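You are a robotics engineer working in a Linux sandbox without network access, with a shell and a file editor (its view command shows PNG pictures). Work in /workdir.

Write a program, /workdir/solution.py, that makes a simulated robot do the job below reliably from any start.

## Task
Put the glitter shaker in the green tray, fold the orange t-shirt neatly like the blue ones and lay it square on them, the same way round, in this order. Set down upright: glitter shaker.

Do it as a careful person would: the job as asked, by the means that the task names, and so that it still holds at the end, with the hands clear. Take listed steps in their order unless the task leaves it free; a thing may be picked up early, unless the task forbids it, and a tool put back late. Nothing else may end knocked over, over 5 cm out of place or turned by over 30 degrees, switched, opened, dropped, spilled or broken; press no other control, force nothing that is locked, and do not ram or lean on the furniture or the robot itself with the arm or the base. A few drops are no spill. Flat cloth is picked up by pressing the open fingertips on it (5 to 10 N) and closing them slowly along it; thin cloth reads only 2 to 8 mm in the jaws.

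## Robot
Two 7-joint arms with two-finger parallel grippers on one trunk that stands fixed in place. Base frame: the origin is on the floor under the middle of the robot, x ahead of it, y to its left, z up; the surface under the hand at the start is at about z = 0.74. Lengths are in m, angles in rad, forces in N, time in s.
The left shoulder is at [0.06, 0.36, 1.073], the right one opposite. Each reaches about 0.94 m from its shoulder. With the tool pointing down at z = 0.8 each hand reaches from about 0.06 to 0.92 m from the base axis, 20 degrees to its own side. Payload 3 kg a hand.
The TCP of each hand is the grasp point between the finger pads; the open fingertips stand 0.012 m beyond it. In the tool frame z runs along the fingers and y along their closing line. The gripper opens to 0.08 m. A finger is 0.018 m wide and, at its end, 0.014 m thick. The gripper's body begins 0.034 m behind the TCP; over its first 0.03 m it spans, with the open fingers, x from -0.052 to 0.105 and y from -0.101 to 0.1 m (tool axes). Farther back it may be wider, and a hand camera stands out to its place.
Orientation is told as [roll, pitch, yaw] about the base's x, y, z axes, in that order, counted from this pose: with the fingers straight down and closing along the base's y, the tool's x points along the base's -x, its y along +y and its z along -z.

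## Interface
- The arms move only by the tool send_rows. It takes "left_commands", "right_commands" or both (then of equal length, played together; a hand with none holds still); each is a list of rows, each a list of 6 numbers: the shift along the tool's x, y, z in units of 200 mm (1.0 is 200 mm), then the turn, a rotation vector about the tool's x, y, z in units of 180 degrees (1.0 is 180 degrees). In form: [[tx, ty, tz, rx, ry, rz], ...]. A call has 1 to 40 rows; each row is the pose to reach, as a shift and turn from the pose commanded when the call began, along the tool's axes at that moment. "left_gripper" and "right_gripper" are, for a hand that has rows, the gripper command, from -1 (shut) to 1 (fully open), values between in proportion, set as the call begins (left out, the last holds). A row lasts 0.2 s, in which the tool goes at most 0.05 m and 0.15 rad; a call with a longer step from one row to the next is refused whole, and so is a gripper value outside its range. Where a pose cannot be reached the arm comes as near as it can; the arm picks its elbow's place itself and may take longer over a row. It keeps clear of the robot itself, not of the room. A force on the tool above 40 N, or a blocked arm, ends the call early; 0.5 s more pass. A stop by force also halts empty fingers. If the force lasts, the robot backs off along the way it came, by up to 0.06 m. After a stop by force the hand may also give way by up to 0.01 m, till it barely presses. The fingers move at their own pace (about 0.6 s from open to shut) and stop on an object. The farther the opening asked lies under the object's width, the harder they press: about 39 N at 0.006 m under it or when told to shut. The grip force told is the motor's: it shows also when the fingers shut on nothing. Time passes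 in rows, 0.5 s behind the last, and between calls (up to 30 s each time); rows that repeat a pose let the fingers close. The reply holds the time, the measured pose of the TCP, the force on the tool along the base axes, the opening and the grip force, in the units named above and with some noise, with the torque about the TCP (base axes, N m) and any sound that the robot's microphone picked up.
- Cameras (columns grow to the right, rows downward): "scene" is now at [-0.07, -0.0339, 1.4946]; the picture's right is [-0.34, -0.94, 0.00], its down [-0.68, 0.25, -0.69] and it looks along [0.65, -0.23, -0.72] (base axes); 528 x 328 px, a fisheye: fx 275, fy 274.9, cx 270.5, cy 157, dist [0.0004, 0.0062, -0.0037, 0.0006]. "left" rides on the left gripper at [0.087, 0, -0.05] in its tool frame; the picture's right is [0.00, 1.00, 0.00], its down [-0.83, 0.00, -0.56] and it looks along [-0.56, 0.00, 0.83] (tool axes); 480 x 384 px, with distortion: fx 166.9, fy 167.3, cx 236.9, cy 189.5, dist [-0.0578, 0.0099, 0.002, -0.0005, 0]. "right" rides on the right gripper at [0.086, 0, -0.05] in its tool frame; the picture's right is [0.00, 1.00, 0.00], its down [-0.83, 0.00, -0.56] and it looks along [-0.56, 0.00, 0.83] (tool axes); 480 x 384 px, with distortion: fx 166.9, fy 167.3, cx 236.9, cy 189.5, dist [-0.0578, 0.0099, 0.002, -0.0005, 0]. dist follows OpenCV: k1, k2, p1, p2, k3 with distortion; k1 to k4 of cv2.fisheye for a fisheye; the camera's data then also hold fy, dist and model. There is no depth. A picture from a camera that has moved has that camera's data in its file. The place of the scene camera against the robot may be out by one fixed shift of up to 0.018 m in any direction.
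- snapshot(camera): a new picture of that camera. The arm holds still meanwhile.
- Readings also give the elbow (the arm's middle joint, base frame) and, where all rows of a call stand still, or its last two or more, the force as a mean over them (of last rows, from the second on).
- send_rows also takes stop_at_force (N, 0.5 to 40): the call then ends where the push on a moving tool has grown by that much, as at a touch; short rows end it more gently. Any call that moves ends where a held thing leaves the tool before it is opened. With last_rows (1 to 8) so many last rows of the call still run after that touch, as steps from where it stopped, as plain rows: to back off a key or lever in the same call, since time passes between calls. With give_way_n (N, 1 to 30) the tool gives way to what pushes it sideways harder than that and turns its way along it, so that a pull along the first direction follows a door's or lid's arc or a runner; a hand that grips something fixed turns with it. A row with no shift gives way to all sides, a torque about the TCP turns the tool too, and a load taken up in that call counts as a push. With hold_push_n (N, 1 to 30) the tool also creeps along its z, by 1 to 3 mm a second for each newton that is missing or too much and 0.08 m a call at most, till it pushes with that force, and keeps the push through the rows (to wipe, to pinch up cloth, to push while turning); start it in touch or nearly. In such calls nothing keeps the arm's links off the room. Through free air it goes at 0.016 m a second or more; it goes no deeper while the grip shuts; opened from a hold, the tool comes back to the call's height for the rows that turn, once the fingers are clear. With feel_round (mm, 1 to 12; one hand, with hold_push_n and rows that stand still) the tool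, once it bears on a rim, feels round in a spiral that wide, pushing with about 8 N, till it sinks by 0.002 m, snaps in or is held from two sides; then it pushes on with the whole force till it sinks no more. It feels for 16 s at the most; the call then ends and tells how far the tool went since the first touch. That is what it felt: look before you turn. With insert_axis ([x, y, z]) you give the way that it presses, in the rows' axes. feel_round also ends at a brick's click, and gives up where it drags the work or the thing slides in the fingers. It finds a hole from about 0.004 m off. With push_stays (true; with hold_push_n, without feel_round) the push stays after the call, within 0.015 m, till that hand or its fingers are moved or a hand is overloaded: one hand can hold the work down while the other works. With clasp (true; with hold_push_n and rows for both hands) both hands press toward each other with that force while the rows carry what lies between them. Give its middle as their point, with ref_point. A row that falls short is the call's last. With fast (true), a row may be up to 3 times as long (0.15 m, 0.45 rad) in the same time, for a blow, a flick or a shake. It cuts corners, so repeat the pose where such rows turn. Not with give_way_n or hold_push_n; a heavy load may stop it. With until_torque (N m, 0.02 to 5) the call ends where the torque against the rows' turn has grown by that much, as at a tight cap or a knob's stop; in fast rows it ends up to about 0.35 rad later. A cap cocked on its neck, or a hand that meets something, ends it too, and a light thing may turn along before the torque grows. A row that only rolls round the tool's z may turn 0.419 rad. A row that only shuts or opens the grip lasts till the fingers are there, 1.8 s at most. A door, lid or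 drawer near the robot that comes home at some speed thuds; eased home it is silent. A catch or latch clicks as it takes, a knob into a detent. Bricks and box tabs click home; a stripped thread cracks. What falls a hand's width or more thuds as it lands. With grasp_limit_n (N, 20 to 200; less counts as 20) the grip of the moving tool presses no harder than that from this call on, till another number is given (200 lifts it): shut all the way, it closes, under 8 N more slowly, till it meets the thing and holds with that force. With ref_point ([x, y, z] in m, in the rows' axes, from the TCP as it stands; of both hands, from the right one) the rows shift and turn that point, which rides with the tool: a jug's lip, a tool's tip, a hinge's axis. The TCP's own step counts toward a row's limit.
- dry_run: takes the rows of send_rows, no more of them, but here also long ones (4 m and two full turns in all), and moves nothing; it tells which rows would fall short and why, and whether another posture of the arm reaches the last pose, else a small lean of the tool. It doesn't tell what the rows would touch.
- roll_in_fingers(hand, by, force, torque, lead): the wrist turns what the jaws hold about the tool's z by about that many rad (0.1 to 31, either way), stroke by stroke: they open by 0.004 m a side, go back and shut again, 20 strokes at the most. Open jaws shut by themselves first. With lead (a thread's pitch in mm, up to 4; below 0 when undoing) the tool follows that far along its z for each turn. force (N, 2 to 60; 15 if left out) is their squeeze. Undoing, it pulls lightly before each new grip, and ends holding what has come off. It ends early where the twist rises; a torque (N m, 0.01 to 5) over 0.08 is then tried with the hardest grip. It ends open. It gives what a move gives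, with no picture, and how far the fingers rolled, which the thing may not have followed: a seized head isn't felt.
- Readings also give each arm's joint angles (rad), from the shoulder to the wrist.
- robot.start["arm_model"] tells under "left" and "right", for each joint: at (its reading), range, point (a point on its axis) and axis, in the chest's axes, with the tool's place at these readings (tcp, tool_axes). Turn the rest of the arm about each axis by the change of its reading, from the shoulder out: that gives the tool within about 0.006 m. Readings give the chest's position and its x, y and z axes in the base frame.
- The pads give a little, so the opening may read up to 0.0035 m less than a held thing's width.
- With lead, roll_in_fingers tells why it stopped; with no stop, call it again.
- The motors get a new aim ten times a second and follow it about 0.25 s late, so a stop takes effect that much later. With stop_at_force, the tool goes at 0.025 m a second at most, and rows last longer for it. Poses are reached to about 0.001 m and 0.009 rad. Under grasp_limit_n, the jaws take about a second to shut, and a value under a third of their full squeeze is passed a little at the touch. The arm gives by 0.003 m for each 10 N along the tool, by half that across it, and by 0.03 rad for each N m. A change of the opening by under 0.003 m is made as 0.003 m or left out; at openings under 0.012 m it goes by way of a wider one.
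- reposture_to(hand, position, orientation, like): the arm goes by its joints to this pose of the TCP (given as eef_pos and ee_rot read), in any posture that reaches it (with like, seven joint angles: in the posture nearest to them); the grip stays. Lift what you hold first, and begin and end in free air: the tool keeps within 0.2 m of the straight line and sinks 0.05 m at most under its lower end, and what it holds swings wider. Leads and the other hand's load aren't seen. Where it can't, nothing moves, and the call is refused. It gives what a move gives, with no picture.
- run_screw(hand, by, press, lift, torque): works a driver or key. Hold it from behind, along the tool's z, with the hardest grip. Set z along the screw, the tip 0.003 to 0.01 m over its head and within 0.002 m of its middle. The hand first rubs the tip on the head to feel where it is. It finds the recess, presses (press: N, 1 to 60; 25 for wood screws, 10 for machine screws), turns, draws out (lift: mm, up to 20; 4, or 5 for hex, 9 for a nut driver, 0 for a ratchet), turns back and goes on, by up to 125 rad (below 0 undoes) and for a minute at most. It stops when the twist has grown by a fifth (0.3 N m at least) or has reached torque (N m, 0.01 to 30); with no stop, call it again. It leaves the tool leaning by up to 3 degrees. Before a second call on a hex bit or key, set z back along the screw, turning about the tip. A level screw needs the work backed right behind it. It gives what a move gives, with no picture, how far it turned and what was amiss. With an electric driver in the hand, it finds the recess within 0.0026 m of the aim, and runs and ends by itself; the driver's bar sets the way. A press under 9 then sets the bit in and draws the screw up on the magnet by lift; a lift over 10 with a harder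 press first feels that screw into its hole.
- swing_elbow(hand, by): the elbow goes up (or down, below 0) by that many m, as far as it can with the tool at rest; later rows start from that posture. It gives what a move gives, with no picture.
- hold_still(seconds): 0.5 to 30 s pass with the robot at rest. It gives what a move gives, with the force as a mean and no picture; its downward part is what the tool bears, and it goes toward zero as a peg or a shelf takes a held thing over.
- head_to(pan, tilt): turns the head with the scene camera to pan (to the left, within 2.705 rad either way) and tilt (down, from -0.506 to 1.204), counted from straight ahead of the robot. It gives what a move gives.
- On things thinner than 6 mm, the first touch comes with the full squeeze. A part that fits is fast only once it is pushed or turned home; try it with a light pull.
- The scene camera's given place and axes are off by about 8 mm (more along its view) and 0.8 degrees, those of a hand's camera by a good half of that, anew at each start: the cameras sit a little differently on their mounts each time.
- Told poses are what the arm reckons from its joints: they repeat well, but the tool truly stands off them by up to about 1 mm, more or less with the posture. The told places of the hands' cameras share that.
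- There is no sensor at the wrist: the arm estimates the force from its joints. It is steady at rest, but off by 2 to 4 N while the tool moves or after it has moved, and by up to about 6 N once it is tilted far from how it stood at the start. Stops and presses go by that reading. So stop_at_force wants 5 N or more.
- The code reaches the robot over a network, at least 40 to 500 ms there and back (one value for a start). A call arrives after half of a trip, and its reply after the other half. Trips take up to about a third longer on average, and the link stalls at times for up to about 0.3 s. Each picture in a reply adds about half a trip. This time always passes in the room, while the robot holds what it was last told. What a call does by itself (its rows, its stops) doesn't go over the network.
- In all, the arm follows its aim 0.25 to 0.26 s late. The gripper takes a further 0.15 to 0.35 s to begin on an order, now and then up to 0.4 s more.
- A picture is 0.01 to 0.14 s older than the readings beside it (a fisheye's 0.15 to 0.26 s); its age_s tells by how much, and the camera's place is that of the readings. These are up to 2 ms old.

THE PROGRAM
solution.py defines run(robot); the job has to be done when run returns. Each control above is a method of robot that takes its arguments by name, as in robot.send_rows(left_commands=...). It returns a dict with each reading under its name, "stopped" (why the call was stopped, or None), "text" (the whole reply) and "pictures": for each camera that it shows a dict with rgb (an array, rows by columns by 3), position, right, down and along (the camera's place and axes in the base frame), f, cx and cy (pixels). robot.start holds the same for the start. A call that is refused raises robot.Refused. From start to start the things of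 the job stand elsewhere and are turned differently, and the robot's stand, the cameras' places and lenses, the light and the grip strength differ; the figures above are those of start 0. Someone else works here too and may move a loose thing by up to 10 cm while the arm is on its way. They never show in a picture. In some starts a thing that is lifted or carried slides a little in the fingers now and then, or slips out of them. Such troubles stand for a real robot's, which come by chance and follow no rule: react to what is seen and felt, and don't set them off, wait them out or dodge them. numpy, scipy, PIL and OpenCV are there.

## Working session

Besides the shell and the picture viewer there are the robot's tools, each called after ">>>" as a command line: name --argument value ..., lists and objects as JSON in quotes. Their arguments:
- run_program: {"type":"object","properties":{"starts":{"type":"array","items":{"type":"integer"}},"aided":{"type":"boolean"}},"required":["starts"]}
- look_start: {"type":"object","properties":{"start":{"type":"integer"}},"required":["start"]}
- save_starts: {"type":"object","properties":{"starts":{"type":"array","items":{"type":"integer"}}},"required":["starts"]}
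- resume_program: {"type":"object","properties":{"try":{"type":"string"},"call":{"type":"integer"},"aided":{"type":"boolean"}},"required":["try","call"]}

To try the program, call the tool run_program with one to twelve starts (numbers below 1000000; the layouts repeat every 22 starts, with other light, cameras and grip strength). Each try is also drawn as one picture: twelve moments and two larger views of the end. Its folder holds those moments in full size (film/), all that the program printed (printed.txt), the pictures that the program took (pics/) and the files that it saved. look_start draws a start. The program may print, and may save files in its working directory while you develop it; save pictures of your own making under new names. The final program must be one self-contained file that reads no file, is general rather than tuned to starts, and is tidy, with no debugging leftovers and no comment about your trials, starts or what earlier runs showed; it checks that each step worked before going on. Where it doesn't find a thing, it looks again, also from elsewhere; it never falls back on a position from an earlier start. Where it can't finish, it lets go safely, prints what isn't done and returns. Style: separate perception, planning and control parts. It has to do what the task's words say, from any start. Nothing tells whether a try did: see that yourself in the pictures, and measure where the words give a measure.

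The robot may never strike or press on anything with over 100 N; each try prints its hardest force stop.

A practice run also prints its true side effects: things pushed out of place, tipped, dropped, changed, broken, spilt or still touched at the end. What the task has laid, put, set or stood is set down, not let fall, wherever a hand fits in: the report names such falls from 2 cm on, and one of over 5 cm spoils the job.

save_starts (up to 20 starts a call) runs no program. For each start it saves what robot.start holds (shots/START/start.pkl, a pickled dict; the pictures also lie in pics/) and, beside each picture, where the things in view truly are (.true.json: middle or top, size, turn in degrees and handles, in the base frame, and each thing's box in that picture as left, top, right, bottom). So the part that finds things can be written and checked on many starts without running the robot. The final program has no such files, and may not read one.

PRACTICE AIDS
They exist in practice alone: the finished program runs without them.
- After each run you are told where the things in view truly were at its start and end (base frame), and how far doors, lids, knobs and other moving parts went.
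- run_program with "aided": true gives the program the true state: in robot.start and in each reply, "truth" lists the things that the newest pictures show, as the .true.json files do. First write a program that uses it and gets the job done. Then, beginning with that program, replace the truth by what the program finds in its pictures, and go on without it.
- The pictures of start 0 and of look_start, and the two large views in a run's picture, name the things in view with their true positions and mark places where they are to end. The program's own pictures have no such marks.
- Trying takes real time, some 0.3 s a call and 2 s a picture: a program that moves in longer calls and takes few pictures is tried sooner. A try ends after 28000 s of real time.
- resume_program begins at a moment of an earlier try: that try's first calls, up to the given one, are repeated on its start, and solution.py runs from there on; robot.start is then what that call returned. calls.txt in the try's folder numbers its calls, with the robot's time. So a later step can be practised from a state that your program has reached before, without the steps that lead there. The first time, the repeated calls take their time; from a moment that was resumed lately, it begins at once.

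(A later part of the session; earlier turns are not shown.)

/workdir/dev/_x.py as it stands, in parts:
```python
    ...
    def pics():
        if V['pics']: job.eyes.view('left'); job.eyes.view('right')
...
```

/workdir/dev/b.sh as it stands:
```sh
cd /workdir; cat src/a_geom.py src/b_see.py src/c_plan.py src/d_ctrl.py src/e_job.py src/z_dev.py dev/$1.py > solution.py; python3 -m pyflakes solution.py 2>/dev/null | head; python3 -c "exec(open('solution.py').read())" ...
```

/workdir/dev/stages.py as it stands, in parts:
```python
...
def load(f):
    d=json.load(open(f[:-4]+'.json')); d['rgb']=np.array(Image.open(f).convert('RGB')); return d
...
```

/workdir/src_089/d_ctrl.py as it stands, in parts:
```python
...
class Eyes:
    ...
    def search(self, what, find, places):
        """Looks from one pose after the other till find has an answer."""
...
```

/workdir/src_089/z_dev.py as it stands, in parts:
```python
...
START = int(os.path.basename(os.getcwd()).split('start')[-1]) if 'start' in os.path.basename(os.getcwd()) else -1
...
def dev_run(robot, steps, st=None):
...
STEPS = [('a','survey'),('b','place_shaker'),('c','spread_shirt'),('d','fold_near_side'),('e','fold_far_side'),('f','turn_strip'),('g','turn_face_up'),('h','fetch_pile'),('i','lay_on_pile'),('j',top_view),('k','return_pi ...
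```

```bash
cd /workdir && python3 - <<'E'
import glob,re,collections
seen=set(); ev=collections.defaultdict(list)
for f in sorted(glob.glob('runs/*/log.txt')):
    L=open(f).read()
    m=re.search(r'== b.*?(?=\n== |\nDONE|\nFAIL)',L,re.S)
    if not m: continue
    s=int(f.split('start')[1].split('/')[0].split('_')[0]); seen.add(s); lines=m.group(0).split('\n')
    for a,b in zip(lines,lines[1:]):
        if 'stopped' in b:
            q=re.search(r'([lr])\[([-\d.]+), ([-\d.]+), ([-\d.]+)\].* w([\d.]+)',a)
            if not q: continue
            z=float(q.group(4)); exp=0.766 if q.group(1)=='r' else 0.770
            if abs(z-exp)>0.002 or 'force on the tool changed' not in b: ev[s].append((f[5:8],q.group(1),z,q.group(5),b[5:70]))
print(len(seen),sorted(seen))
for s in sorted(ev): print(s,ev[s][-3:])
E
python3 - <<'E'
import glob
# unaided: call counts before the first sleeve look
for d in sorted(glob.glob('/workdir/runs/0[68][39]_start*')):
    L=[l.split() for l in open(d+'/calls.txt')]
    k=[i for i,l in enumerate(L) if l[-1]=='snapshot']
    print(d[14:],k[:10])
E
```

```text
72 [0, 1, 2, 3, 4, 5, 6, 7, 8, 9, 10, 11, 12, 13, 14, 15, 16, 17, 18, 19, 20, 21, 31, 53, 100, 101, 102, 103, 104, 105, 106, 107, 108, 109, 226, 229, 232, 233, 234, 236, 237, 238, 239, 240, 241, 247, 251, 254, 500, 501, 502, 503, 504, 505, 506, 507, 508, 509, 510, 511, 1012, 2013, 3014, 4015, 5016, 6017, 7018, 8019, 9020, 10021, 11022, 12023]
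0 [('041', 'l', 0.7784, '0.035', 'stopped in row 8 (left hand): the force on the tool changed by as'), ('051', 'r', 0.7739, '0.035', 'stopped in row 8 (right hand): the force on the tool changed by a'), ('065', 'r', 0.7863, '0.0367', 'stopped in row 6 (right hand): the force on the tool changed by a')]
1 [('037', 'l', 0.7775, '0.035', 'stopped in row 9 (left hand): the force on the tool changed by as'), ('044', 'l', 0.7761, '0.035', 'stopped in row 8 (left hand): the force on the tool changed by as')]
2 [('037', 'l', 0.7772, '0.035', 'stopped in row 9 (left hand): the force on the tool changed by as')]
3 [('037', 'r', 0.7738, '0.0351', 'stopped in row 9 (right hand): the force on the tool changed by a')]
4 [('037', 'l', 0.7784, '0.0349', 'stopped in row 9 (left hand): the force on the tool changed by as')]
5 [('056', 'l', 0.7721, '0.0353', 'stopped in row 11 (left hand): the force on the tool changed by a'), ('090', 'l', 0.7782, '0.035', 'stopped in row 9 (left hand): the force on the tool changed by as'), ('090', 'l', 0.7782, '0.035', 'stopped in row 9 (left hand): the force on the tool changed by as')]
7 [('037', 'r', 0.7738, '0.0351', 'stopped in row 9 (right hand): the force on the tool changed by a'), ('037', 'l', 0.7775, '0.0351', 'stopped in row 9 (left hand): the force on the tool changed by as'), ('068', 'l', 0.804, '0.0801', 'stopped in row 5 (left hand): the force on the tool changed by as')]
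9 [('037', 'r', 0.7737, '0.0354', 'stopped in row 9 (right hand): the force on the tool changed by a'), ('037', 'l', 0.7779, '0.0354', 'stopped in row 9 (left hand): the force on the tool changed by as')]
10 [('037', 'r', 0.7838, '0.0351', 'stopped in row 7 (right hand): the force on the tool changed by a'), ('037', 'l', 0.7778, '0.0351', 'stopped in row 9 (left hand): the force on the tool changed by as'), ('068', 'r', 0.7886, '0.035', 'stopped in row 5 (right hand): the force on the tool changed by a')]
12 [('060', 'r', 0.7744, '0.035', 'stopped in row 9 (right hand): the force on the tool changed by a'), ('084', 'r', 0.7745, '0.035', 'stopped in row 9 (right hand): the force on the tool changed by a')]
13 [('051', 'r', 0.7742, '0.0352', 'stopped in row 8 (right hand): the force on the tool changed by a'), ('054', 'l', 0.7792, '0.0355', 'stopped in row 9 (left hand): the force on the tool changed by as'), ('054', 'l', 0.779, '0.0352', 'stopped in row 9 (left hand): the force on the tool changed by as')]
14 [('062', 'l', 0.7782, '0.0354', 'stopped in row 9 (left hand): the force on the tool changed by as'), ('078', 'l', 0.7784, '0.0354', 'stopped in row 10 (left hand): the force on the tool changed by a'), ('078', 'l', 0.7783, '0.0354', 'stopped in row 9 (left hand): the force on the tool changed by as')]
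15 [('051', 'l', 0.7783, '0.0349', 'stopped in row 8 (left hand): the force on the tool changed by as')]
17 [('051', 'l', 0.7659, '0.035', 'stopped in row 9 (left hand): the force on the tool changed by as')]
53 [('090', 'l', 0.778, '0.035', 'stopped in row 9 (left hand): the force on the tool changed by as'), ('090', 'l', 0.7779, '0.035', 'stopped in row 9 (left hand): the force on the tool changed by as')]
104 [('052', 'l', 0.7784, '0.0349', 'stopped in row 9 (left hand): the force on the tool changed by as'), ('052', 'l', 0.7782, '0.0349', 'stopped in row 9 (left hand): the force on the tool changed by as')]
237 [('078', 'r', 0.7747, '0.0348', 'stopped in row 9 (right hand): the force on the tool changed by a'), ('088', 'l', 0.7784, '0.0351', 'stopped in row 9 (left hand): the force on the tool changed by as'), ('088', 'l', 0.7784, '0.0348', 'stopped in row 9 (left hand): the force on the tool changed by as')]
11022 [('064', 'r', 0.7737, '0.035', 'stopped in row 9 (right hand): the force on the tool changed by a')]
063_start220 [1, 2, 3, 6, 16, 25, 26, 28, 31, 37]
063_start221 [1, 2, 3, 6, 15, 16, 18, 21, 27, 37]
063_start222 [1, 2, 3, 5, 6, 9, 18, 19, 21, 24]
063_start223 [1, 2, 3, 6, 16, 25, 26, 28, 31, 37]
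063_start224 [1, 2, 3, 6, 15, 16, 18, 21, 28, 31]
063_start225 [1, 2, 3, 6, 16, 25, 26, 28, 31, 38]
063_start226 [1, 2, 3, 6, 16, 25, 26, 28, 31, 37]
063_start227 [1, 2, 3, 6, 16, 25, 26, 28, 31, 37]
063_start228 [1, 2, 3, 6, 15, 16, 18, 21, 27, 37]
063_start229 [1, 2, 3, 6, 16, 25, 26, 28, 31, 37]
063_start230 [1, 2, 3, 6, 16, 25, 26, 28, 31, 37]
063_start231 [1, 2, 3, 6, 16, 25, 26, 28, 31, 37]
069_start232 [1, 2, 3, 6, 16, 25, 26, 28, 31, 38]
069_start233 [1, 2, 3, 6, 16, 25, 26, 28, 31, 37]
069_start234 [1, 2, 3, 6, 16, 25, 26, 28, 31, 37]
069_start235 [1, 2, 3, 6, 16, 25, 26, 28, 31, 37]
069_start236 [1, 2, 3, 5, 6, 9, 12, 22, 31, 32]
069_start237 [1, 2, 3, 6, 16, 25, 26, 28, 31, 37]
069_start238 [1, 2, 3, 6, 16, 25, 26, 28, 31, 37]
069_start239 [1, 2, 3, 6, 16, 25, 26, 28, 31, 37]
069_start240 [1, 2, 3, 6, 16, 25, 26, 28, 31, 37]
069_start241 [1, 2, 3, 5, 6, 9, 19, 28, 29, 31]
069_start242 [1, 2, 3, 6, 16, 25, 26, 28, 31, 37]
069_start243 [1, 2, 3, 6, 15, 16, 18, 21, 27, 37]
083_start237 [2, 3, 4, 7, 17, 26, 27, 29, 32, 38]
089_start244 [1, 2, 3, 5, 6, 9, 18, 19, 21, 24]
089_start245 [1, 2, 3, 6, 16, 23, 29, 30, 32, 35]
089_start246 [1, 2, 3, 6, 15, 16, 18, 21, 27, 30]
089_start247 [1, 2, 3, 6, 16, 25, 26, 28, 31, 37]
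089_start248 [1, 2, 3, 6, 16, 25, 26, 28, 31, 37]
089_start249 [1, 2, 3, 6, 15, 16, 18, 21, 27, 37]
089_start250 [1, 2, 3, 6, 15, 16, 18, 21, 27, 37]
089_start251 [1, 2, 3, 6, 16, 25, 26, 28, 31, 37]
089_start252 [1, 2, 3, 6, 16, 25, 26, 28, 31, 37]
089_start253 [1, 2, 3, 6, 16, 25, 26, 28, 31, 37]
089_start254 [1, 2, 3, 6, 16, 25, 26, 28, 31, 37]
089_start255 [1, 2, 3, 6, 16, 25, 26, 28, 31, 37]
```

```bash
cd /workdir && grep -n "CREASE =\|_LOSS, \|^STRIP_WIDE\|_LOSS =" src_0*/*.py src/*.py; grep -l "CREASE" dev/*.py; grep -n "CREASE" dev/t2*.py | head; python3 - <<'E'
import pickle
P=pickle.load(open('/workdir/runs/090_start9/pics.pkl','rb'))
p=[p for k,p in P.items() if k[0]=='j'][0]
for t in p['things']: print(t)
E
python3 dev/corn.py 060 062 072 078 084 088 090 | grep -v "^min\|^max"
```

```text
src_044/a_geom.py:19:STRIP_WIDE = 0.195
src_055/a_geom.py:19:STRIP_WIDE = 0.205
src_055/c_plan.py:17:CREASE = {"left": STRIP_WIDE / 2, "right": 0.09}
src_055/c_plan.py:18:NEAR_LOSS, FAR_LOSS = {"left": 0.018, "right": 0.024}, {"left": 0.025, "right": 0.04}
src_063/a_geom.py:22:STRIP_WIDE = 0.205
src_063/c_plan.py:16:CREASE = {"left": STRIP_WIDE / 2, "right": 0.09}
src_063/c_plan.py:17:NEAR_LOSS, FAR_LOSS = {"left": 0.045, "right": 0.03}, {"left": 0.045, "right": 0.04}
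src_069/a_geom.py:22:STRIP_WIDE = 0.205
src_069/c_plan.py:16:CREASE = {"left": STRIP_WIDE / 2, "right": 0.09}
src_069/c_plan.py:17:NEAR_LOSS, FAR_LOSS = {"left": 0.045, "right": 0.03}, {"left": 0.045, "right": 0.04}
src_078/a_geom.py:22:STRIP_WIDE = 0.205
src_078/c_plan.py:16:CREASE = {"left": STRIP_WIDE / 2, "right": 0.09}
src_078/c_plan.py:17:NEAR_LOSS, FAR_LOSS = {"left": 0.045, "right": 0.03}, {"left": 0.045, "right": 0.04}
src_089/a_geom.py:22:STRIP_WIDE = 0.205
src_089/c_plan.py:16:CREASE = {"left": STRIP_WIDE / 2, "right": 0.09}
src_089/c_plan.py:17:NEAR_LOSS, FAR_LOSS = {"left": 0.045, "right": 0.03}, {"left": 0.045, "right": 0.04}
src/a_geom.py:22:STRIP_WIDE = 0.205
src/c_plan.py:16:CREASE = {"left": STRIP_WIDE / 2, "right": 0.09}
src/c_plan.py:17:NEAR_LOSS, FAR_LOSS = {"left": 0.045, "right": 0.03}, {"left": 0.045, "right": 0.04}
{'name': 'glitter shaker', 'centre': [0.686, 0.273, 0.77], 'size': [0.038, 0.038, 0.052], 'yaw': 169.0, 'tilt': 0, 'foot_top_z': [0.744, 0.796]}
{'name': 'green tray', 'top': [0.692, 0.269, 0.744], 'size': [0.1, 0.1], 'yaw': -60.0}
{'name': 'orange t-shirt', 'centre': [0.644, -0.244, 0.794], 'corners': [[0.72, -0.103, 0.79], [0.507, -0.194, 0.79], [0.571, -0.374, 0.801], [0.792, -0.304, 0.786]], 'top_z': 0.817, 'own_corners': [[0.724, -0.186, 0.787], [0.736, -0.261, 0.789], [0.709, -0.201, 0.807], [0.679, -0.175, 0.791]], 'lies_open': 0.3, 'neck': [0.76, -0.196, 0.78]}
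{'name': 'folded blue t-shirt', 'centre': [0.647, -0.243, 0.771], 'size': [0.215, 0.244, 0.021], 'yaw': -68.0, 'tilt': 0, 'foot_top_z': [0.761, 0.781]}
{'name': 'folded blue t-shirt', 'centre': [0.658, -0.242, 0.75], 'size': [0.215, 0.244, 0.021], 'yaw': -70.0, 'tilt': 0, 'foot_top_z': [0.738, 0.762]}
{'name': 'small tray', 'centre': [0.692, 0.269, 0.752], 'size': [0.11, 0.11, 0.025], 'yaw': -60.0, 'tilt': 0, 'foot_top_z': [0.74, 0.765]}
060        fuL   fuR   fvL   fvR   suL   suR   svL   svR    nu    nv    u0    u1   foL   foR   miL   miR   shL   shR   top
mean      -111  -108    93   -92   115   110   110  -110   122    12  -120   128    96   -97   102  -105   110  -111    75
std          3     6     6     5     5     9     9    12     5     8     4     3     7     8     8     9     9     7     2
062        fuL   fuR   fvL   fvR   suL   suR   svL   svR    nu    nv    u0    u1   foL   foR   miL   miR   shL   shR   top
mean      -116  -114    89   -92   119   115    95   -98   119     2  -126   125    94   -96    99  -105   101  -108    80
std          4     5     5     5     9     7    12    14     8     9     3     4     4     4     5     7     8     8     4
072        fuL   fuR   fvL   fvR   suL   suR   svL   svR    nu    nv    u0    u1   foL   foR   miL   miR   shL   shR   top
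mean      -116  -112    89   -95   114   110    98  -103   117     1  -127   119    94  -100   100  -108   102  -110    80
std          4     6     5     5     7     8     8    10     5     9     3     5     3     7     4     9     6     8     2
078        fuL   fuR   fvL   fvR   suL   suR   svL   svR    nu    nv    u0    u1   foL   foR   miL   miR   shL   shR   top
mean      -119  -117    89   -91   109   108   103  -102   114     8  -128   120    93   -96   100  -106   105  -110    79
std          6     5     6     6     9     6    11     9     8    11     4     5     5     4     8     5     9     6     4
084        fuL   fuR   fvL   fvR   suL   suR   svL   svR    nu    nv    u0    u1   foL   foR   miL   miR   shL   shR   top
mean      -114  -115    91   -90   114   115   102   -98   116     6  -126   122    93   -95    99  -104   104  -106    82
std          4     6     4     5     7     7     7     9     9     9     5     5     5     4     7     3     7     6     4
088        fuL   fuR   fvL   fvR   suL   suR   svL   svR    nu    nv    u0    u1   foL   foR   miL   miR   shL   shR   top
mean      -117  -114    90   -91   120   116   102  -103   122     3  -127   124    93   -96    98  -106   104  -109    79
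std          4     5     5     6     8    10     5     7     7     7     4     6     5     4     4     7     4     8     3
090        fuL   fuR   fvL   fvR   suL   suR   svL   svR    nu    nv    u0    u1   foL   foR   miL   miR   shL   shR   top
mean      -117  -116    90   -88   118   112   101  -104   119     1  -128   122    97   -95   104  -104   106  -108    79
std          5     8     6     6     4     6     6     6     5     7     5     4     6     6     8     6     8     6     3
```

```bash
cd /workdir && cat > dev/t26.py <<'E'
NEAT = 0.06
CREASE = {"left": 0.107, "right": 0.106} if START % 2 else {"left": 0.105, "right": 0.099}
def run(robot):
    dev_run(robot, STEPS)
E
bash dev/b.sh t26
```

```text
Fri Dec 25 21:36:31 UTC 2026
```

>>> run_program --starts '[0,2,4,8,14,238,3,15,21,233,237,239]' --aided true

```text
start 0: the program ran to its end; ended at 285 s after 133 calls; force stops 0; side effects: none; picture: runs/092_start0/film.png
truly, at the start (base frame, m): glitter shaker middle [0.706, -0.282, 0.766], turned 119.0 degrees; green tray top [0.74, 0.353, 0.744], turned -93.0 degrees; orange t-shirt middle [0.704, 0.06, 0.75], its own corners (two of the hem, then the upper outer ends) [[0.644, 0.157, 0.767], [0.622, 0.117, 0.742], [0.71, 0.245, 0.758], [0.664, -0.209, 0.741]], the middle of its top edge [0.67, -0.019, 0.772], 42% lying open; small tray middle [0.74, 0.353, 0.752], turned -93.0 degrees
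truly, at the end (base frame, m): glitter shaker middle [0.739, 0.353, 0.77], turned 167.0 degrees; green tray top [0.74, 0.353, 0.744], turned -93.0 degrees; orange t-shirt middle [0.71, -0.485, 0.793], its own corners (two of the hem, then the upper outer ends) [[0.792, -0.422, 0.796], [0.791, -0.556, 0.791], [0.77, -0.484, 0.786], [0.775, -0.448, 0.793]], the middle of its top edge [0.836, -0.489, 0.776], 31% lying open; folded blue t-shirt middle [0.713, -0.486, 0.771], turned -96.0 degrees; folded blue t-shirt middle [0.722, -0.497, 0.75], turned -98.0 degrees; small tray middle [0.74, 0.353, 0.752], turned -93.0 degrees
DONE

start 2: the program ran to its end; ended at 280 s after 124 calls; force stops 0; side effects: none; picture: runs/092_start2/film.png
truly, at the start (base frame, m): glitter shaker middle [0.601, -0.095, 0.766], turned 126.0 degrees; green tray top [0.816, 0.404, 0.744], turned -93.0 degrees; orange t-shirt middle [0.703, 0.163, 0.75], its own corners (two of the hem, then the upper outer ends) [[0.64, 0.257, 0.767], [0.619, 0.216, 0.742], [0.704, 0.347, 0.758], [0.672, -0.108, 0.741]], the middle of its top edge [0.672, 0.083, 0.772], 42% lying open; folded blue t-shirt middle [0.715, -0.383, 0.771], turned -82.0 degrees; small tray middle [0.816, 0.404, 0.752], turned -93.0 degrees; folded blue t-shirt middle [0.728, -0.383, 0.75], turned -84.0 degrees
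truly, at the end (base frame, m): glitter shaker middle [0.806, 0.403, 0.77], turned 126.0 degrees; green tray top [0.816, 0.404, 0.744], turned -93.0 degrees; orange t-shirt middle [0.705, -0.381, 0.794], its own corners (two of the hem, then the upper outer ends) [[0.791, -0.355, 0.789], [0.802, -0.43, 0.788], [0.745, -0.401, 0.786], [0.764, -0.356, 0.795]], the middle of its top edge [0.832, -0.377, 0.778], 29% lying open; folded blue t-shirt middle [0.709, -0.379, 0.771], turned -86.0 degrees; folded blue t-shirt middle [0.722, -0.38, 0.75], turned -88.0 degrees; small tray middle [0.816, 0.404, 0.752], turned -93.0 degrees
DONE

start 4: the program ran to its end; ended at 293 s after 131 calls; force stops 0; side effects: none; picture: runs/092_start4/film.png
truly, at the start (base frame, m): glitter shaker middle [0.614, -0.151, 0.766], turned -164.0 degrees; green tray top [0.773, 0.347, 0.744], turned -77.0 degrees; orange t-shirt middle [0.79, 0.103, 0.75], its own corners (two of the hem, then the upper outer ends) [[0.739, 0.204, 0.767], [0.713, 0.166, 0.742], [0.813, 0.286, 0.758], [0.728, -0.162, 0.741]], the middle of its top edge [0.75, 0.027, 0.772], 42% lying open; folded blue t-shirt middle [0.77, -0.452, 0.771], turned -61.0 degrees; small tray middle [0.773, 0.347, 0.752], turned -77.0 degrees; folded blue t-shirt middle [0.782, -0.453, 0.75], turned -64.0 degrees
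truly, at the end (base frame, m): glitter shaker middle [0.769, 0.345, 0.77], turned -165.0 degrees; green tray top [0.773, 0.347, 0.744], turned -77.0 degrees; orange t-shirt middle [0.755, -0.443, 0.796], its own corners (two of the hem, then the upper outer ends) [[0.802, -0.386, 0.79], [0.846, -0.437, 0.791], [0.825, -0.413, 0.806], [0.777, -0.38, 0.796]], the middle of its top edge [0.863, -0.384, 0.783], 28% lying open; folded blue t-shirt middle [0.766, -0.444, 0.771], turned -65.0 degrees; folded blue t-shirt middle [0.777, -0.445, 0.75], turned -67.0 degrees; small tray middle [0.773, 0.347, 0.752], turned -77.0 degrees
DONE

start 8: the program ran to its end; ended at 303 s after 144 calls; force stops 0; side effects: none; picture: runs/092_start8/film.png
truly, at the start (base frame, m): glitter shaker middle [0.596, -0.227, 0.766], turned -88.0 degrees; green tray top [0.737, 0.363, 0.744], turned -104.0 degrees; orange t-shirt middle [0.788, 0.057, 0.75], its own corners (two of the hem, then the upper outer ends) [[0.714, 0.143, 0.767], [0.698, 0.1, 0.742], [0.766, 0.24, 0.758], [0.79, -0.216, 0.741]], the middle of its top edge [0.767, -0.026, 0.772], 42% lying open; small tray middle [0.737, 0.363, 0.752], turned -104.0 degrees; folded blue t-shirt middle [0.677, -0.481, 0.771], turned -78.0 degrees; folded blue t-shirt middle [0.691, -0.48, 0.75], turned -81.0 degrees
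truly, at the end (base frame, m): glitter shaker middle [0.731, 0.362, 0.77], turned -67.0 degrees; green tray top [0.737, 0.363, 0.744], turned -104.0 degrees; orange t-shirt middle [0.678, -0.477, 0.795], its own corners (two of the hem, then the upper outer ends) [[0.764, -0.448, 0.792], [0.778, -0.532, 0.788], [0.725, -0.458, 0.813], [0.739, -0.422, 0.807]], the middle of its top edge [0.795, -0.463, 0.781], 28% lying open; folded blue t-shirt middle [0.678, -0.477, 0.771], turned -83.0 degrees; folded blue t-shirt middle [0.691, -0.475, 0.75], turned -85.0 degrees; small tray middle [0.737, 0.363, 0.752], turned -104.0 degrees
DONE

start 14: the program ran to its end; ended at 51 s after 36 calls; force stops 0; side effects: hs glitter is still touched; picture: runs/092_start14/film.png
truly, at the start (base frame, m): glitter shaker middle [0.788, -0.342, 0.766], turned 146.0 degrees; green tray top [0.68, 0.333, 0.744], turned -52.0 degrees; orange t-shirt middle [0.808, 0.06, 0.75], its own corners (two of the hem, then the upper outer ends) [[0.74, 0.151, 0.767], [0.721, 0.109, 0.742], [0.797, 0.245, 0.758], [0.795, -0.212, 0.741]], the middle of its top edge [0.783, -0.021, 0.772], 42% lying open; small tray middle [0.68, 0.333, 0.752], turned -52.0 degrees; folded blue t-shirt middle [0.78, -0.501, 0.771], turned -89.0 degrees
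truly, at the end (base frame, m): glitter shaker middle [0.618, -0.45, 1.012], turned 87.0 degrees; green tray top [0.68, 0.333, 0.744], turned -52.0 degrees; orange t-shirt middle [0.808, 0.06, 0.75], its own corners (two of the hem, then the upper outer ends) [[0.74, 0.151, 0.767], [0.721, 0.109, 0.742], [0.797, 0.245, 0.758], [0.795, -0.212, 0.741]], the middle of its top edge [0.783, -0.021, 0.772], 42% lying open; folded blue t-shirt middle [0.78, -0.501, 0.771], turned -89.0 degrees; small tray middle [0.68, 0.333, 0.752], turned -52.0 degrees; folded blue t-shirt middle [0.79, -0.509, 0.75], turned -92.0 degrees
FAIL b Trouble('cannot make out the shaker')

start 238: the program ran to its end; ended at 303 s after 134 calls; force stops 0; side effects: none; picture: runs/092_start238/film.png
truly, at the start (base frame, m): glitter shaker middle [0.729, -0.305, 0.766], turned -120.0 degrees; green tray top [0.743, 0.315, 0.744], turned -118.0 degrees; orange t-shirt middle [0.704, 0.048, 0.75], its own corners (two of the hem, then the upper outer ends) [[0.648, 0.146, 0.767], [0.624, 0.108, 0.742], [0.718, 0.232, 0.758], [0.653, -0.22, 0.741]], the middle of its top edge [0.667, -0.03, 0.772], 42% lying open; small tray middle [0.743, 0.315, 0.752], turned -118.0 degrees; folded blue t-shirt middle [0.684, -0.468, 0.771], turned -96.0 degrees; folded blue t-shirt middle [0.693, -0.482, 0.75], turned -99.0 degrees
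truly, at the end (base frame, m): glitter shaker middle [0.738, 0.316, 0.77], turned -163.0 degrees; green tray top [0.743, 0.315, 0.744], turned -118.0 degrees; orange t-shirt middle [0.672, -0.464, 0.795], its own corners (two of the hem, then the upper outer ends) [[0.775, -0.447, 0.786], [0.745, -0.525, 0.789], [0.717, -0.498, 0.796], [0.728, -0.459, 0.787]], the middle of its top edge [0.794, -0.484, 0.79], 28% lying open; folded blue t-shirt middle [0.683, -0.465, 0.771], turned -98.0 degrees; folded blue t-shirt middle [0.692, -0.479, 0.75], turned -100.0 degrees; small tray middle [0.743, 0.315, 0.752], turned -118.0 degrees
DONE

start 3: the program ran to its end; ended at 282 s after 135 calls; force stops 0; side effects: none; picture: runs/092_start3/film.png
truly, at the start (base frame, m): glitter shaker middle [0.651, -0.239, 0.766], turned -115.0 degrees; green tray top [0.706, 0.353, 0.744], turned -100.0 degrees; orange t-shirt middle [0.744, 0.058, 0.75], its own corners (two of the hem, then the upper outer ends) [[0.685, 0.155, 0.767], [0.662, 0.115, 0.742], [0.752, 0.243, 0.758], [0.703, -0.211, 0.741]], the middle of its top edge [0.71, -0.021, 0.772], 42% lying open; small tray middle [0.706, 0.353, 0.752], turned -100.0 degrees; folded blue t-shirt middle [0.81, -0.46, 0.771], turned -93.0 degrees
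truly, at the end (base frame, m): glitter shaker middle [0.703, 0.351, 0.77], turned -129.0 degrees; green tray top [0.706, 0.353, 0.744], turned -100.0 degrees; orange t-shirt middle [0.788, -0.455, 0.795], its own corners (two of the hem, then the upper outer ends) [[0.872, -0.448, 0.791], [0.848, -0.495, 0.788], [0.824, -0.497, 0.798], [0.848, -0.451, 0.797]], the middle of its top edge [0.912, -0.472, 0.783], 28% lying open; small tray middle [0.706, 0.353, 0.752], turned -100.0 degrees; folded blue t-shirt middle [0.798, -0.454, 0.771], turned -98.0 degrees; folded blue t-shirt middle [0.806, -0.466, 0.75], turned -100.0 degrees
DONE

start 15: the program ran to its end; ended at 354 s after 134 calls; force stops 0; side effects: none; picture: runs/092_start15/film.png
truly, at the start (base frame, m): glitter shaker middle [0.67, -0.227, 0.766], turned 88.0 degrees; green tray top [0.793, 0.328, 0.744], turned -62.0 degrees; orange t-shirt middle [0.76, 0.047, 0.75], its own corners (two of the hem, then the upper outer ends) [[0.701, 0.144, 0.767], [0.678, 0.104, 0.742], [0.768, 0.232, 0.758], [0.719, -0.222, 0.741]], the middle of its top edge [0.726, -0.032, 0.772], 42% lying open; small tray middle [0.793, 0.328, 0.752], turned -62.0 degrees
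truly, at the end (base frame, m): glitter shaker middle [0.789, 0.328, 0.77], turned 60.0 degrees; green tray top [0.793, 0.328, 0.744], turned -62.0 degrees; orange t-shirt middle [0.75, -0.494, 0.796], its own corners (two of the hem, then the upper outer ends) [[0.826, -0.426, 0.786], [0.851, -0.52, 0.788], [0.806, -0.48, 0.788], [0.78, -0.42, 0.791]], the middle of its top edge [0.867, -0.473, 0.784], 28% lying open; folded blue t-shirt middle [0.752, -0.487, 0.771], turned -75.0 degrees; folded blue t-shirt middle [0.765, -0.484, 0.75], turned -77.0 degrees; small tray middle [0.793, 0.328, 0.752], turned -62.0 degrees
DONE

start 21: the program ran to its end; ended at 304 s after 134 calls; force stops 0; side effects: none; picture: runs/092_start21/film.png
truly, at the start (base frame, m): glitter shaker middle [0.656, -0.312, 0.766], turned -108.0 degrees; green tray top [0.818, 0.237, 0.744], turned -81.0 degrees; orange t-shirt middle [0.74, -0.038, 0.75], its own corners (two of the hem, then the upper outer ends) [[0.675, 0.055, 0.767], [0.655, 0.014, 0.742], [0.737, 0.146, 0.758], [0.715, -0.309, 0.741]], the middle of its top edge [0.711, -0.119, 0.772], 42% lying open; small tray middle [0.818, 0.237, 0.752], turned -81.0 degrees; folded blue t-shirt middle [0.786, -0.478, 0.771], turned -91.0 degrees; folded blue t-shirt middle [0.796, -0.488, 0.75], turned -94.0 degrees
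truly, at the end (base frame, m): glitter shaker middle [0.811, 0.24, 0.77], turned -137.0 degrees; green tray top [0.818, 0.237, 0.744], turned -81.0 degrees; orange t-shirt middle [0.779, -0.476, 0.795], its own corners (two of the hem, then the upper outer ends) [[0.855, -0.438, 0.792], [0.851, -0.54, 0.786], [0.824, -0.542, 0.794], [0.817, -0.462, 0.79]], the middle of its top edge [0.91, -0.477, 0.777], 29% lying open; folded blue t-shirt middle [0.78, -0.473, 0.771], turned -94.0 degrees; folded blue t-shirt middle [0.789, -0.482, 0.75], turned -96.0 degrees; small tray middle [0.818, 0.237, 0.752], turned -81.0 degrees
DONE

start 233: the program ran to its end; ended at 319 s after 132 calls; force stops 0; side effects: none; picture: runs/092_start233/film.png
truly, at the start (base frame, m): glitter shaker middle [0.63, -0.32, 0.766], turned 38.0 degrees; green tray top [0.758, 0.342, 0.744], turned -78.0 degrees; orange t-shirt middle [0.726, 0.051, 0.75], its own corners (two of the hem, then the upper outer ends) [[0.66, 0.143, 0.767], [0.64, 0.102, 0.742], [0.72, 0.236, 0.758], [0.704, -0.221, 0.741]], the middle of its top edge [0.698, -0.03, 0.772], 42% lying open; small tray middle [0.758, 0.342, 0.752], turned -78.0 degrees
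truly, at the end (base frame, m): glitter shaker middle [0.755, 0.347, 0.77], turned 56.0 degrees; green tray top [0.758, 0.342, 0.744], turned -78.0 degrees; orange t-shirt middle [0.734, -0.499, 0.796], its own corners (two of the hem, then the upper outer ends) [[0.832, -0.506, 0.792], [0.819, -0.563, 0.788], [0.774, -0.546, 0.793], [0.776, -0.516, 0.786]], the middle of its top edge [0.847, -0.521, 0.79], 26% lying open; folded blue t-shirt middle [0.741, -0.499, 0.771], turned -105.0 degrees; folded blue t-shirt middle [0.749, -0.509, 0.75], turned -107.0 degrees; small tray middle [0.758, 0.342, 0.752], turned -78.0 degrees
DONE

start 237: the program ran to its end; ended at 71 s after 49 calls; force stops 0; side effects: hs glitter is still touched; picture: runs/092_start237/film.png
truly, at the start (base frame, m): glitter shaker middle [0.695, -0.235, 0.766], turned 15.0 degrees; green tray top [0.652, 0.351, 0.744], turned -92.0 degrees; orange t-shirt middle [0.754, 0.089, 0.75], its own corners (two of the hem, then the upper outer ends) [[0.694, 0.186, 0.767], [0.672, 0.146, 0.742], [0.761, 0.274, 0.758], [0.714, -0.18, 0.741]], the middle of its top edge [0.72, 0.01, 0.772], 42% lying open; small tray middle [0.652, 0.351, 0.752], turned -92.0 degrees; folded blue t-shirt middle [0.757, -0.425, 0.771], turned -104.0 degrees; folded blue t-shirt middle [0.764, -0.438, 0.75], turned -106.0 degrees
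truly, at the end (base frame, m): glitter shaker middle [0.551, 0.377, 1.022], turned -11.0 degrees; green tray top [0.652, 0.351, 0.744], turned -92.0 degrees; orange t-shirt middle [0.754, 0.089, 0.75], its own corners (two of the hem, then the upper outer ends) [[0.694, 0.186, 0.767], [0.672, 0.146, 0.742], [0.761, 0.274, 0.758], [0.714, -0.18, 0.741]], the middle of its top edge [0.72, 0.01, 0.772], 42% lying open; folded blue t-shirt middle [0.757, -0.425, 0.771], turned -104.0 degrees; small tray middle [0.652, 0.351, 0.752], turned -92.0 degrees; folded blue t-shirt middle [0.764, -0.438, 0.75], turned -106.0 degrees
FAIL b Trouble('cannot make out the shaker')

start 239: the program ran to its end; ended at 296 s after 132 calls; force stops 0; side effects: none; picture: runs/092_start239/film.png
truly, at the start (base frame, m): glitter shaker middle [0.66, -0.283, 0.766], turned 158.0 degrees; green tray top [0.773, 0.348, 0.744], turned -77.0 degrees; orange t-shirt middle [0.781, 0.059, 0.75], its own corners (two of the hem, then the upper outer ends) [[0.717, 0.152, 0.767], [0.696, 0.111, 0.742], [0.779, 0.243, 0.758], [0.755, -0.212, 0.741]], the middle of its top edge [0.752, -0.022, 0.772], 42% lying open; small tray middle [0.773, 0.348, 0.752], turned -77.0 degrees
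truly, at the end (base frame, m): glitter shaker middle [0.765, 0.346, 0.77], turned 158.0 degrees; green tray top [0.773, 0.348, 0.744], turned -77.0 degrees; orange t-shirt middle [0.727, -0.475, 0.796], its own corners (two of the hem, then the upper outer ends) [[0.823, -0.502, 0.788], [0.763, -0.577, 0.793], [0.744, -0.575, 0.795], [0.799, -0.483, 0.794]], the middle of its top edge [0.836, -0.522, 0.78], 28% lying open; folded blue t-shirt middle [0.728, -0.472, 0.771], turned -114.0 degrees; folded blue t-shirt middle [0.735, -0.476, 0.75], turned -116.0 degrees; small tray middle [0.773, 0.348, 0.752], turned -77.0 degrees
DONE
```

```bash
cd /workdir && for s in 14 237; do echo "#### $s"; sed -n '/== b/,$p' runs/092_start$s/log.txt | sed 's/| shirt.*//' | cut -c1-230 | head -50; done; echo "#### 8"; sed -n '/== b/,/== c/p' runs/092_start8/log.txt | sed 's/| shirt.*//' | cut -c1-200
```

```text
#### 14
== b call 4 real 5
  5 PIC b0r glitter [0.788, -0.342, 0.766] 146.0 0 
  6 t5 n1 l[0.5797, 0.3999, 1.0204] F[1.3, -1.6, -0.6] w0.08
  7 t8 n10 r[0.7897, -0.3462, 0.8498] F[0.3, -0.3, -1.3] w0.08
  8 PIC b1r glitter [0.788, -0.342, 0.766] 146.0 0 
  9 t9 n2 r[0.791, -0.342, 0.8114] F[1.0, -2.0, -0.6] w0.08
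  10 t11 n10 r[0.791, -0.3417, 0.7662] F[-1.2, -2.1, -0.5] w0.08
  11 t14 n1 r[0.791, -0.3417, 0.7661] F[-1.3, -2.1, -0.4] w0.0354
  12 t17 n11 r[0.6294, -0.1797, 0.8011] F[0.9, -2.5, -0.4] w0.0355
  13 t19 n11 r[0.6294, -0.18, 0.7746] F[0.1, -2.1, -0.6] w0.0353
  >> stopped in row 9 (right hand): the force on the tool changed by as much as was asked; the commanded pose now lies on the row's line, as far along as the tool got
  14 t20 n1 r[0.6294, -0.18, 0.7746] F[0.3, -2.3, -1.0] w0.0583
  15 t22 n5 r[0.6291, -0.1803, 0.8841] F[0.8, -1.0, -1.9] w0.0583
  16 t24 n7 r[0.6202, -0.4403, 1.0201] F[1.6, -1.4, -1.8] w0.0583
  17 t27 n15 l[0.6289, -0.1801, 0.8496] F[-1.0, -1.4, -0.4] w0.08
  18 PIC b2l glitter [0.618, -0.451, 1.012] 87.0 3 
  19 t31 n16 l[0.5795, 0.4002, 1.0202] F[-0.7, -0.5, -1.0] w0.08 r[0.6202, -0.4404, 1.0197] F[-0.1, -1.0, -2.1] w0.0583
  20 PIC b3r glitter [0.618, -0.451, 1.012] 87.0 3 
  21 t33 n4 r[0.5497, -0.3004, 1.0293] F[0.6, -1.4, -1.4] w0.0583
  22 PIC b4r glitter [0.547, -0.311, 1.022] 87.0 3 
  23 t35 n6 r[0.6996, -0.0996, 1.03] F[0.0, -2.1, -1.6] w0.0583
  24 PIC b5r glitter [0.697, -0.11, 1.022] 87.0 2 
  25 t38 n9 r[0.721, -0.4986, 1.0301] F[0.5, -1.5, -2.4] w0.0583
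  26 PIC b6r glitter [0.718, -0.509, 1.022] 87.0 2 
  27 t42 n10 r[0.5497, -0.1005, 1.0294] F[-0.1, -1.4, -1.0] w0.0583
  28 PIC b7r glitter [0.547, -0.111, 1.022] 87.0 2 
  29 t45 n8 r[0.6208, -0.4393, 1.0198] F[0.1, -1.5, -1.9] w0.0583
  30 PIC b8r glitter [0.619, -0.45, 1.012] 87.0 2 
  31 t48 n7 l[0.5502, 0.0993, 1.0293] F[0.9, 0.0, -1.1] w0.08
  32 PIC b9l glitter [0.618, -0.45, 1.012] 87.0 2 
  33 t50 n6 l[0.6998, 0.3002, 1.0309] F[-0.1, -1.6, 0.9] w0.08
  34 PIC b10l glitter [0.619, -0.45, 1.012] 87.0 2 
  35 t51 n4 l[0.5495, 0.4005, 1.0294] F[0.7, 0.0, -0.8] w0.08
  36 PIC b11l glitter [0.618, -0.45, 1.012] 87.0 2 
FAIL b Trouble('cannot make out the shaker')
Traceback (most recent call last):
  File "solution.py", line 1389, in dev_run
    getattr(job, step)() if isinstance(step, str) else step(job)
    ~~~~~~~~~~~~~~~~~~^^
  File "solution.py", line 1074, in place_shaker
    elsewhere = self.take_shaker(hand, foot, tilt)
  File "solution.py", line 1029, in take_shaker
    return self.see_shaker()
           ~~~~~~~~~~~~~~~^^
  File "solution.py", line 1011, in see_shaker
    return self.eyes.search("the shaker", lambda view: find_shaker(view, self.edge), places)
           ~~~~~~~~~~~~~~~~^^^^^^^^^^^^^^^^^^^^^^^^^^^^^^^^^^^^^^^^^^^^^^^^^^^^^^^^^^^^^^^^^
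  File "solution.py", line 970, in search
    raise Trouble("cannot make out " + what)
<run_path>.Trouble: cannot make out the shaker
#### 237
== b call 4 real 4
  5 PIC b0r glitter [0.695, -0.235, 0.766] 15.0 0 
  6 t6 n1 l[0.5802, 0.3997, 1.0204] F[0.8, -2.2, -0.1] w0.0801
  7 t8 n8 r[0.6972, -0.2335, 0.8489] F[0.5, -0.8, 1.1] w0.0801
  8 PIC b1r glitter [0.695, -0.235, 0.766] 15.0 0 
  9 t10 n2 r[0.6977, -0.2347, 0.8115] F[0.5, -0.3, 0.6] w0.0801
  10 t12 n10 r[0.6981, -0.2353, 0.7661] F[-0.1, -0.8, 0.4] w0.0801
  11 t15 n1 r[0.698, -0.2353, 0.7661] F[0.0, -0.7, 0.4] w0.0351
  12 t17 n7 r[0.6297, -0.1797, 0.8019] F[-0.4, -0.3, 0.1] w0.0351
  13 t20 n11 r[0.6304, -0.1802, 0.7661] F[1.0, -0.8, 0.8] w0.0351
  >> stopped in row 11 (right hand): the force on the tool changed by as much as was asked; the commanded pose now lies on the row's line, as far along as the tool got
  14 t21 n1 r[0.6304, -0.1802, 0.7661] F[0.7, -0.7, 0.5] w0.0579
  15 t23 n5 r[0.6299, -0.1802, 0.8756] F[0.2, -1.0, -0.3] w0.0579
  16 t25 n7 r[0.6177, -0.4396, 1.0202] F[1.1, -0.6, 0.4] w0.0579
  17 t29 n15 l[0.6289, -0.1806, 0.8498] F[-0.3, -3.2, -0.1] w0.0801
  18 PIC b2l glitter [0.628, -0.18, 0.766] -13.0 0 
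  19 t30 n2 l[0.6281, -0.1805, 0.812] F[-1.0, -2.7, 1.4] w0.0801
  20 t32 n10 l[0.6283, -0.1802, 0.7666] F[0.1, -2.5, 2.4] w0.0801
  21 t35 n1 l[0.6283, -0.1801, 0.7664] F[-0.1, -2.5, 2.5] w0.0351
  22 t39 n15 l[0.6503, 0.353, 0.8065] F[-0.1, -0.7, 0.4] w0.0348
  23 t41 n11 l[0.6496, 0.3518, 0.7788] F[1.3, 0.0, 0.1] w0.0348
  >> stopped in row 9 (left hand): the force on the tool changed by as much as was asked; the commanded pose now lies on the row's line, as far along as the tool got
  24 t43 n4 l[0.6498, 0.3521, 0.9285] F[-2.5, -1.2, -0.3] w0.0348
  25 PIC b3l glitter [0.649, 0.352, 0.92] -11.0 1 
  26 t44 n4 l[0.6513, 0.3523, 0.8052] F[-1.8, -1.9, 0.5] w0.0348
  27 t46 n11 l[0.6509, 0.3515, 0.7787] F[0.5, -2.1, 0.1] w0.0348
  >> stopped in row 9 (left hand): the force on the tool changed by as much as was asked; the commanded pose now lies on the row's line, as far along as the tool got
  28 t48 n1 l[0.651, 0.3515, 0.7786] F[0.6, -2.2, 0.4] w0.0579
  29 t49 n5 l[0.6507, 0.3521, 0.8883] F[-0.2, -1.4, -0.6] w0.0579
  30 t51 n3 l[0.5889, 0.3521, 0.9693] F[-0.7, -2.6, -2.9] w0.0798
  31 PIC b4l glitter [0.588, 0.33, 0.962] -11.0 2 
  32 PIC b5l glitter [0.588, 0.33, 0.961] -11.0 2 
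  33 PIC b6r glitter [0.588, 0.33, 0.962] -11.0 2 
  34 t53 n4 r[0.5483, -0.2995, 1.0297] F[-0.1, -2.3, 0.3] w0.0579
  35 PIC b7r glitter [0.588, 0.33, 0.961] -11.0 2 
  36 t55 n6 r[0.6988, -0.0996, 1.03] F[-0.3, -1.3, 0.2] w0.0579
  37 PIC b8r glitter [0.588, 0.33, 0.962] -11.0 2 
  38 t58 n9 r[0.7184, -0.4992, 1.0305] F[0.0, -0.5, 0.8] w0.0579
  39 PIC b9r glitter [0.588, 0.33, 0.961] -11.0 2 
  40 t60 n10 r[0.5491, -0.0992, 1.0289] F[0.2, -1.4, 0.0] w0.0579
  41 PIC b10r glitter [0.588, 0.33, 0.961] -11.0 2 
  42 t64 n8 r[0.6184, -0.4378, 1.0202] F[0.4, -0.7, -0.1] w0.0579
  43 PIC b11r glitter [0.588, 0.33, 0.961] -11.0 2 
  44 t66 n6 l[0.5502, 0.1001, 1.0292] F[0.3, -0.4, 0.3] w0.0798
  45 PIC b12l glitter [0.55, 0.078, 1.021] -11.0 2 
  46 t68 n6 l[0.7002, 0.2997, 1.0303] F[-1.2, -1.3, 0.2] w0.0798
  47 PIC b13l glitter [0.7, 0.278, 1.022] -11.0 2 
  48 t71 n4 l[0.5513, 0.3991, 1.03] F[0.6, -0.9, -1.4] w0.0798
  49 PIC b14l glitter [0.551, 0.377, 1.022] -11.0 2 
FAIL b Trouble('cannot make out the shaker')
#### 8
== b call 4 real 4
  5 PIC b0r glitter [0.596, -0.227, 0.766] -88.0 0 
  6 t4 n1 r[0.62, -0.4396, 1.0196] F[0.2, 0.8, -0.6] w0.0801
  7 t8 n16 l[0.5977, -0.2255, 0.8497] F[0.5, 1.2, -1.4] w0.0801
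  8 PIC b1l glitter [0.596, -0.227, 0.766] -88.0 0 
  9 t10 n2 l[0.5961, -0.2289, 0.8112] F[1.0, 1.3, -1.6] w0.0801
  10 t12 n10 l[0.5967, -0.2285, 0.7663] F[1.5, 2.9, -0.1] w0.0801
  11 t16 n1 l[0.5967, -0.2285, 0.7663] F[1.5, 2.7, 0.0] w0.0
  12 t18 n1 l[0.5967, -0.2285, 0.7663] F[1.4, 2.8, 0.0] w0.0801
  13 t22 n17 l[0.58, 0.4006, 1.0203] F[0.0, 0.2, -0.9] w0.0801 r[0.62, -0.4396, 1.0196] F[0.3, 0.7, -0.3] w0.0801
  14 PIC b2r glitter [0.576, -0.312, 0.766] -87.0 0 
  15 t23 n1 l[0.5801, 0.4005, 1.0199] F[-0.5, 0.1, -0.7] w0.0801
  16 t25 n6 r[0.5774, -0.3102, 0.8489] F[1.2, 0.1, -0.1] w0.0801
  17 PIC b3r glitter [0.576, -0.312, 0.766] -87.0 0 
  18 t26 n2 r[0.5775, -0.3134, 0.8115] F[0.8, 0.2, -0.2] w0.0801
  19 t28 n10 r[0.5776, -0.3131, 0.7664] F[0.4, 0.9, -0.1] w0.0801
  20 t31 n1 r[0.5776, -0.3131, 0.7663] F[0.3, 0.9, -0.1] w0.0354
  21 t33 n5 r[0.5793, -0.2296, 0.8023] F[0.0, 1.5, -0.3] w0.0354
  22 t36 n11 r[0.5806, -0.2295, 0.7663] F[0.6, -0.2, 0.8] w0.0354
  >> stopped in row 11 (right hand): the force on the tool changed by as much as was asked; the commanded pose now lies on the row's line, as far along as the tool got
  23 t37 n1 r[0.5796, -0.2294, 0.766] F[0.5, -1.7, -0.7] w0.0583
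  24 t38 n5 r[0.5794, -0.2298, 0.8765] F[-0.1, 0.4, -1.1] w0.0583
  25 t41 n6 r[0.6197, -0.4394, 1.0198] F[-0.6, 1.3, -1.8] w0.0583
  26 t45 n16 l[0.5804, -0.2302, 0.8501] F[0.4, 2.1, -1.4] w0.0801
  27 PIC b4l glitter [0.578, -0.228, 0.766] -87.0 0 
  28 t46 n2 l[0.5779, -0.2303, 0.812] F[0.8, -0.2, 0.7] w0.0801
  29 t49 n10 l[0.5777, -0.2302, 0.7669] F[0.8, 0.8, -0.2] w0.0801
  30 t51 n1 l[0.5778, -0.2302, 0.7667] F[0.8, 0.8, -0.2] w0.0354
  31 t55 n17 l[0.732, 0.3614, 0.8051] F[1.8, 0.9, -2.0] w0.0354
  32 t58 n11 l[0.7312, 0.3614, 0.7708] F[-0.2, 1.1, -1.8] w0.0354
  >> stopped in row 11 (left hand): the force on the tool changed by as much as was asked; the commanded pose now lies on the row's line, as far along as the tool got
  33 t59 n1 l[0.7312, 0.3614, 0.7707] F[-0.2, 1.1, -2.0] w0.0583
  34 t61 n5 l[0.731, 0.3612, 0.8797] F[1.2, 0.5, -1.7] w0.0583
  35 t62 n3 l[0.6681, 0.3614, 0.9698] F[0.7, 1.1, -0.6] w0.0801
  36 PIC b5l glitter [0.731, 0.362, 0.77] -67.0 0 
  37 PIC b6l glitter [0.731, 0.362, 0.77] -67.0 0 
== c call 37 real 53
```

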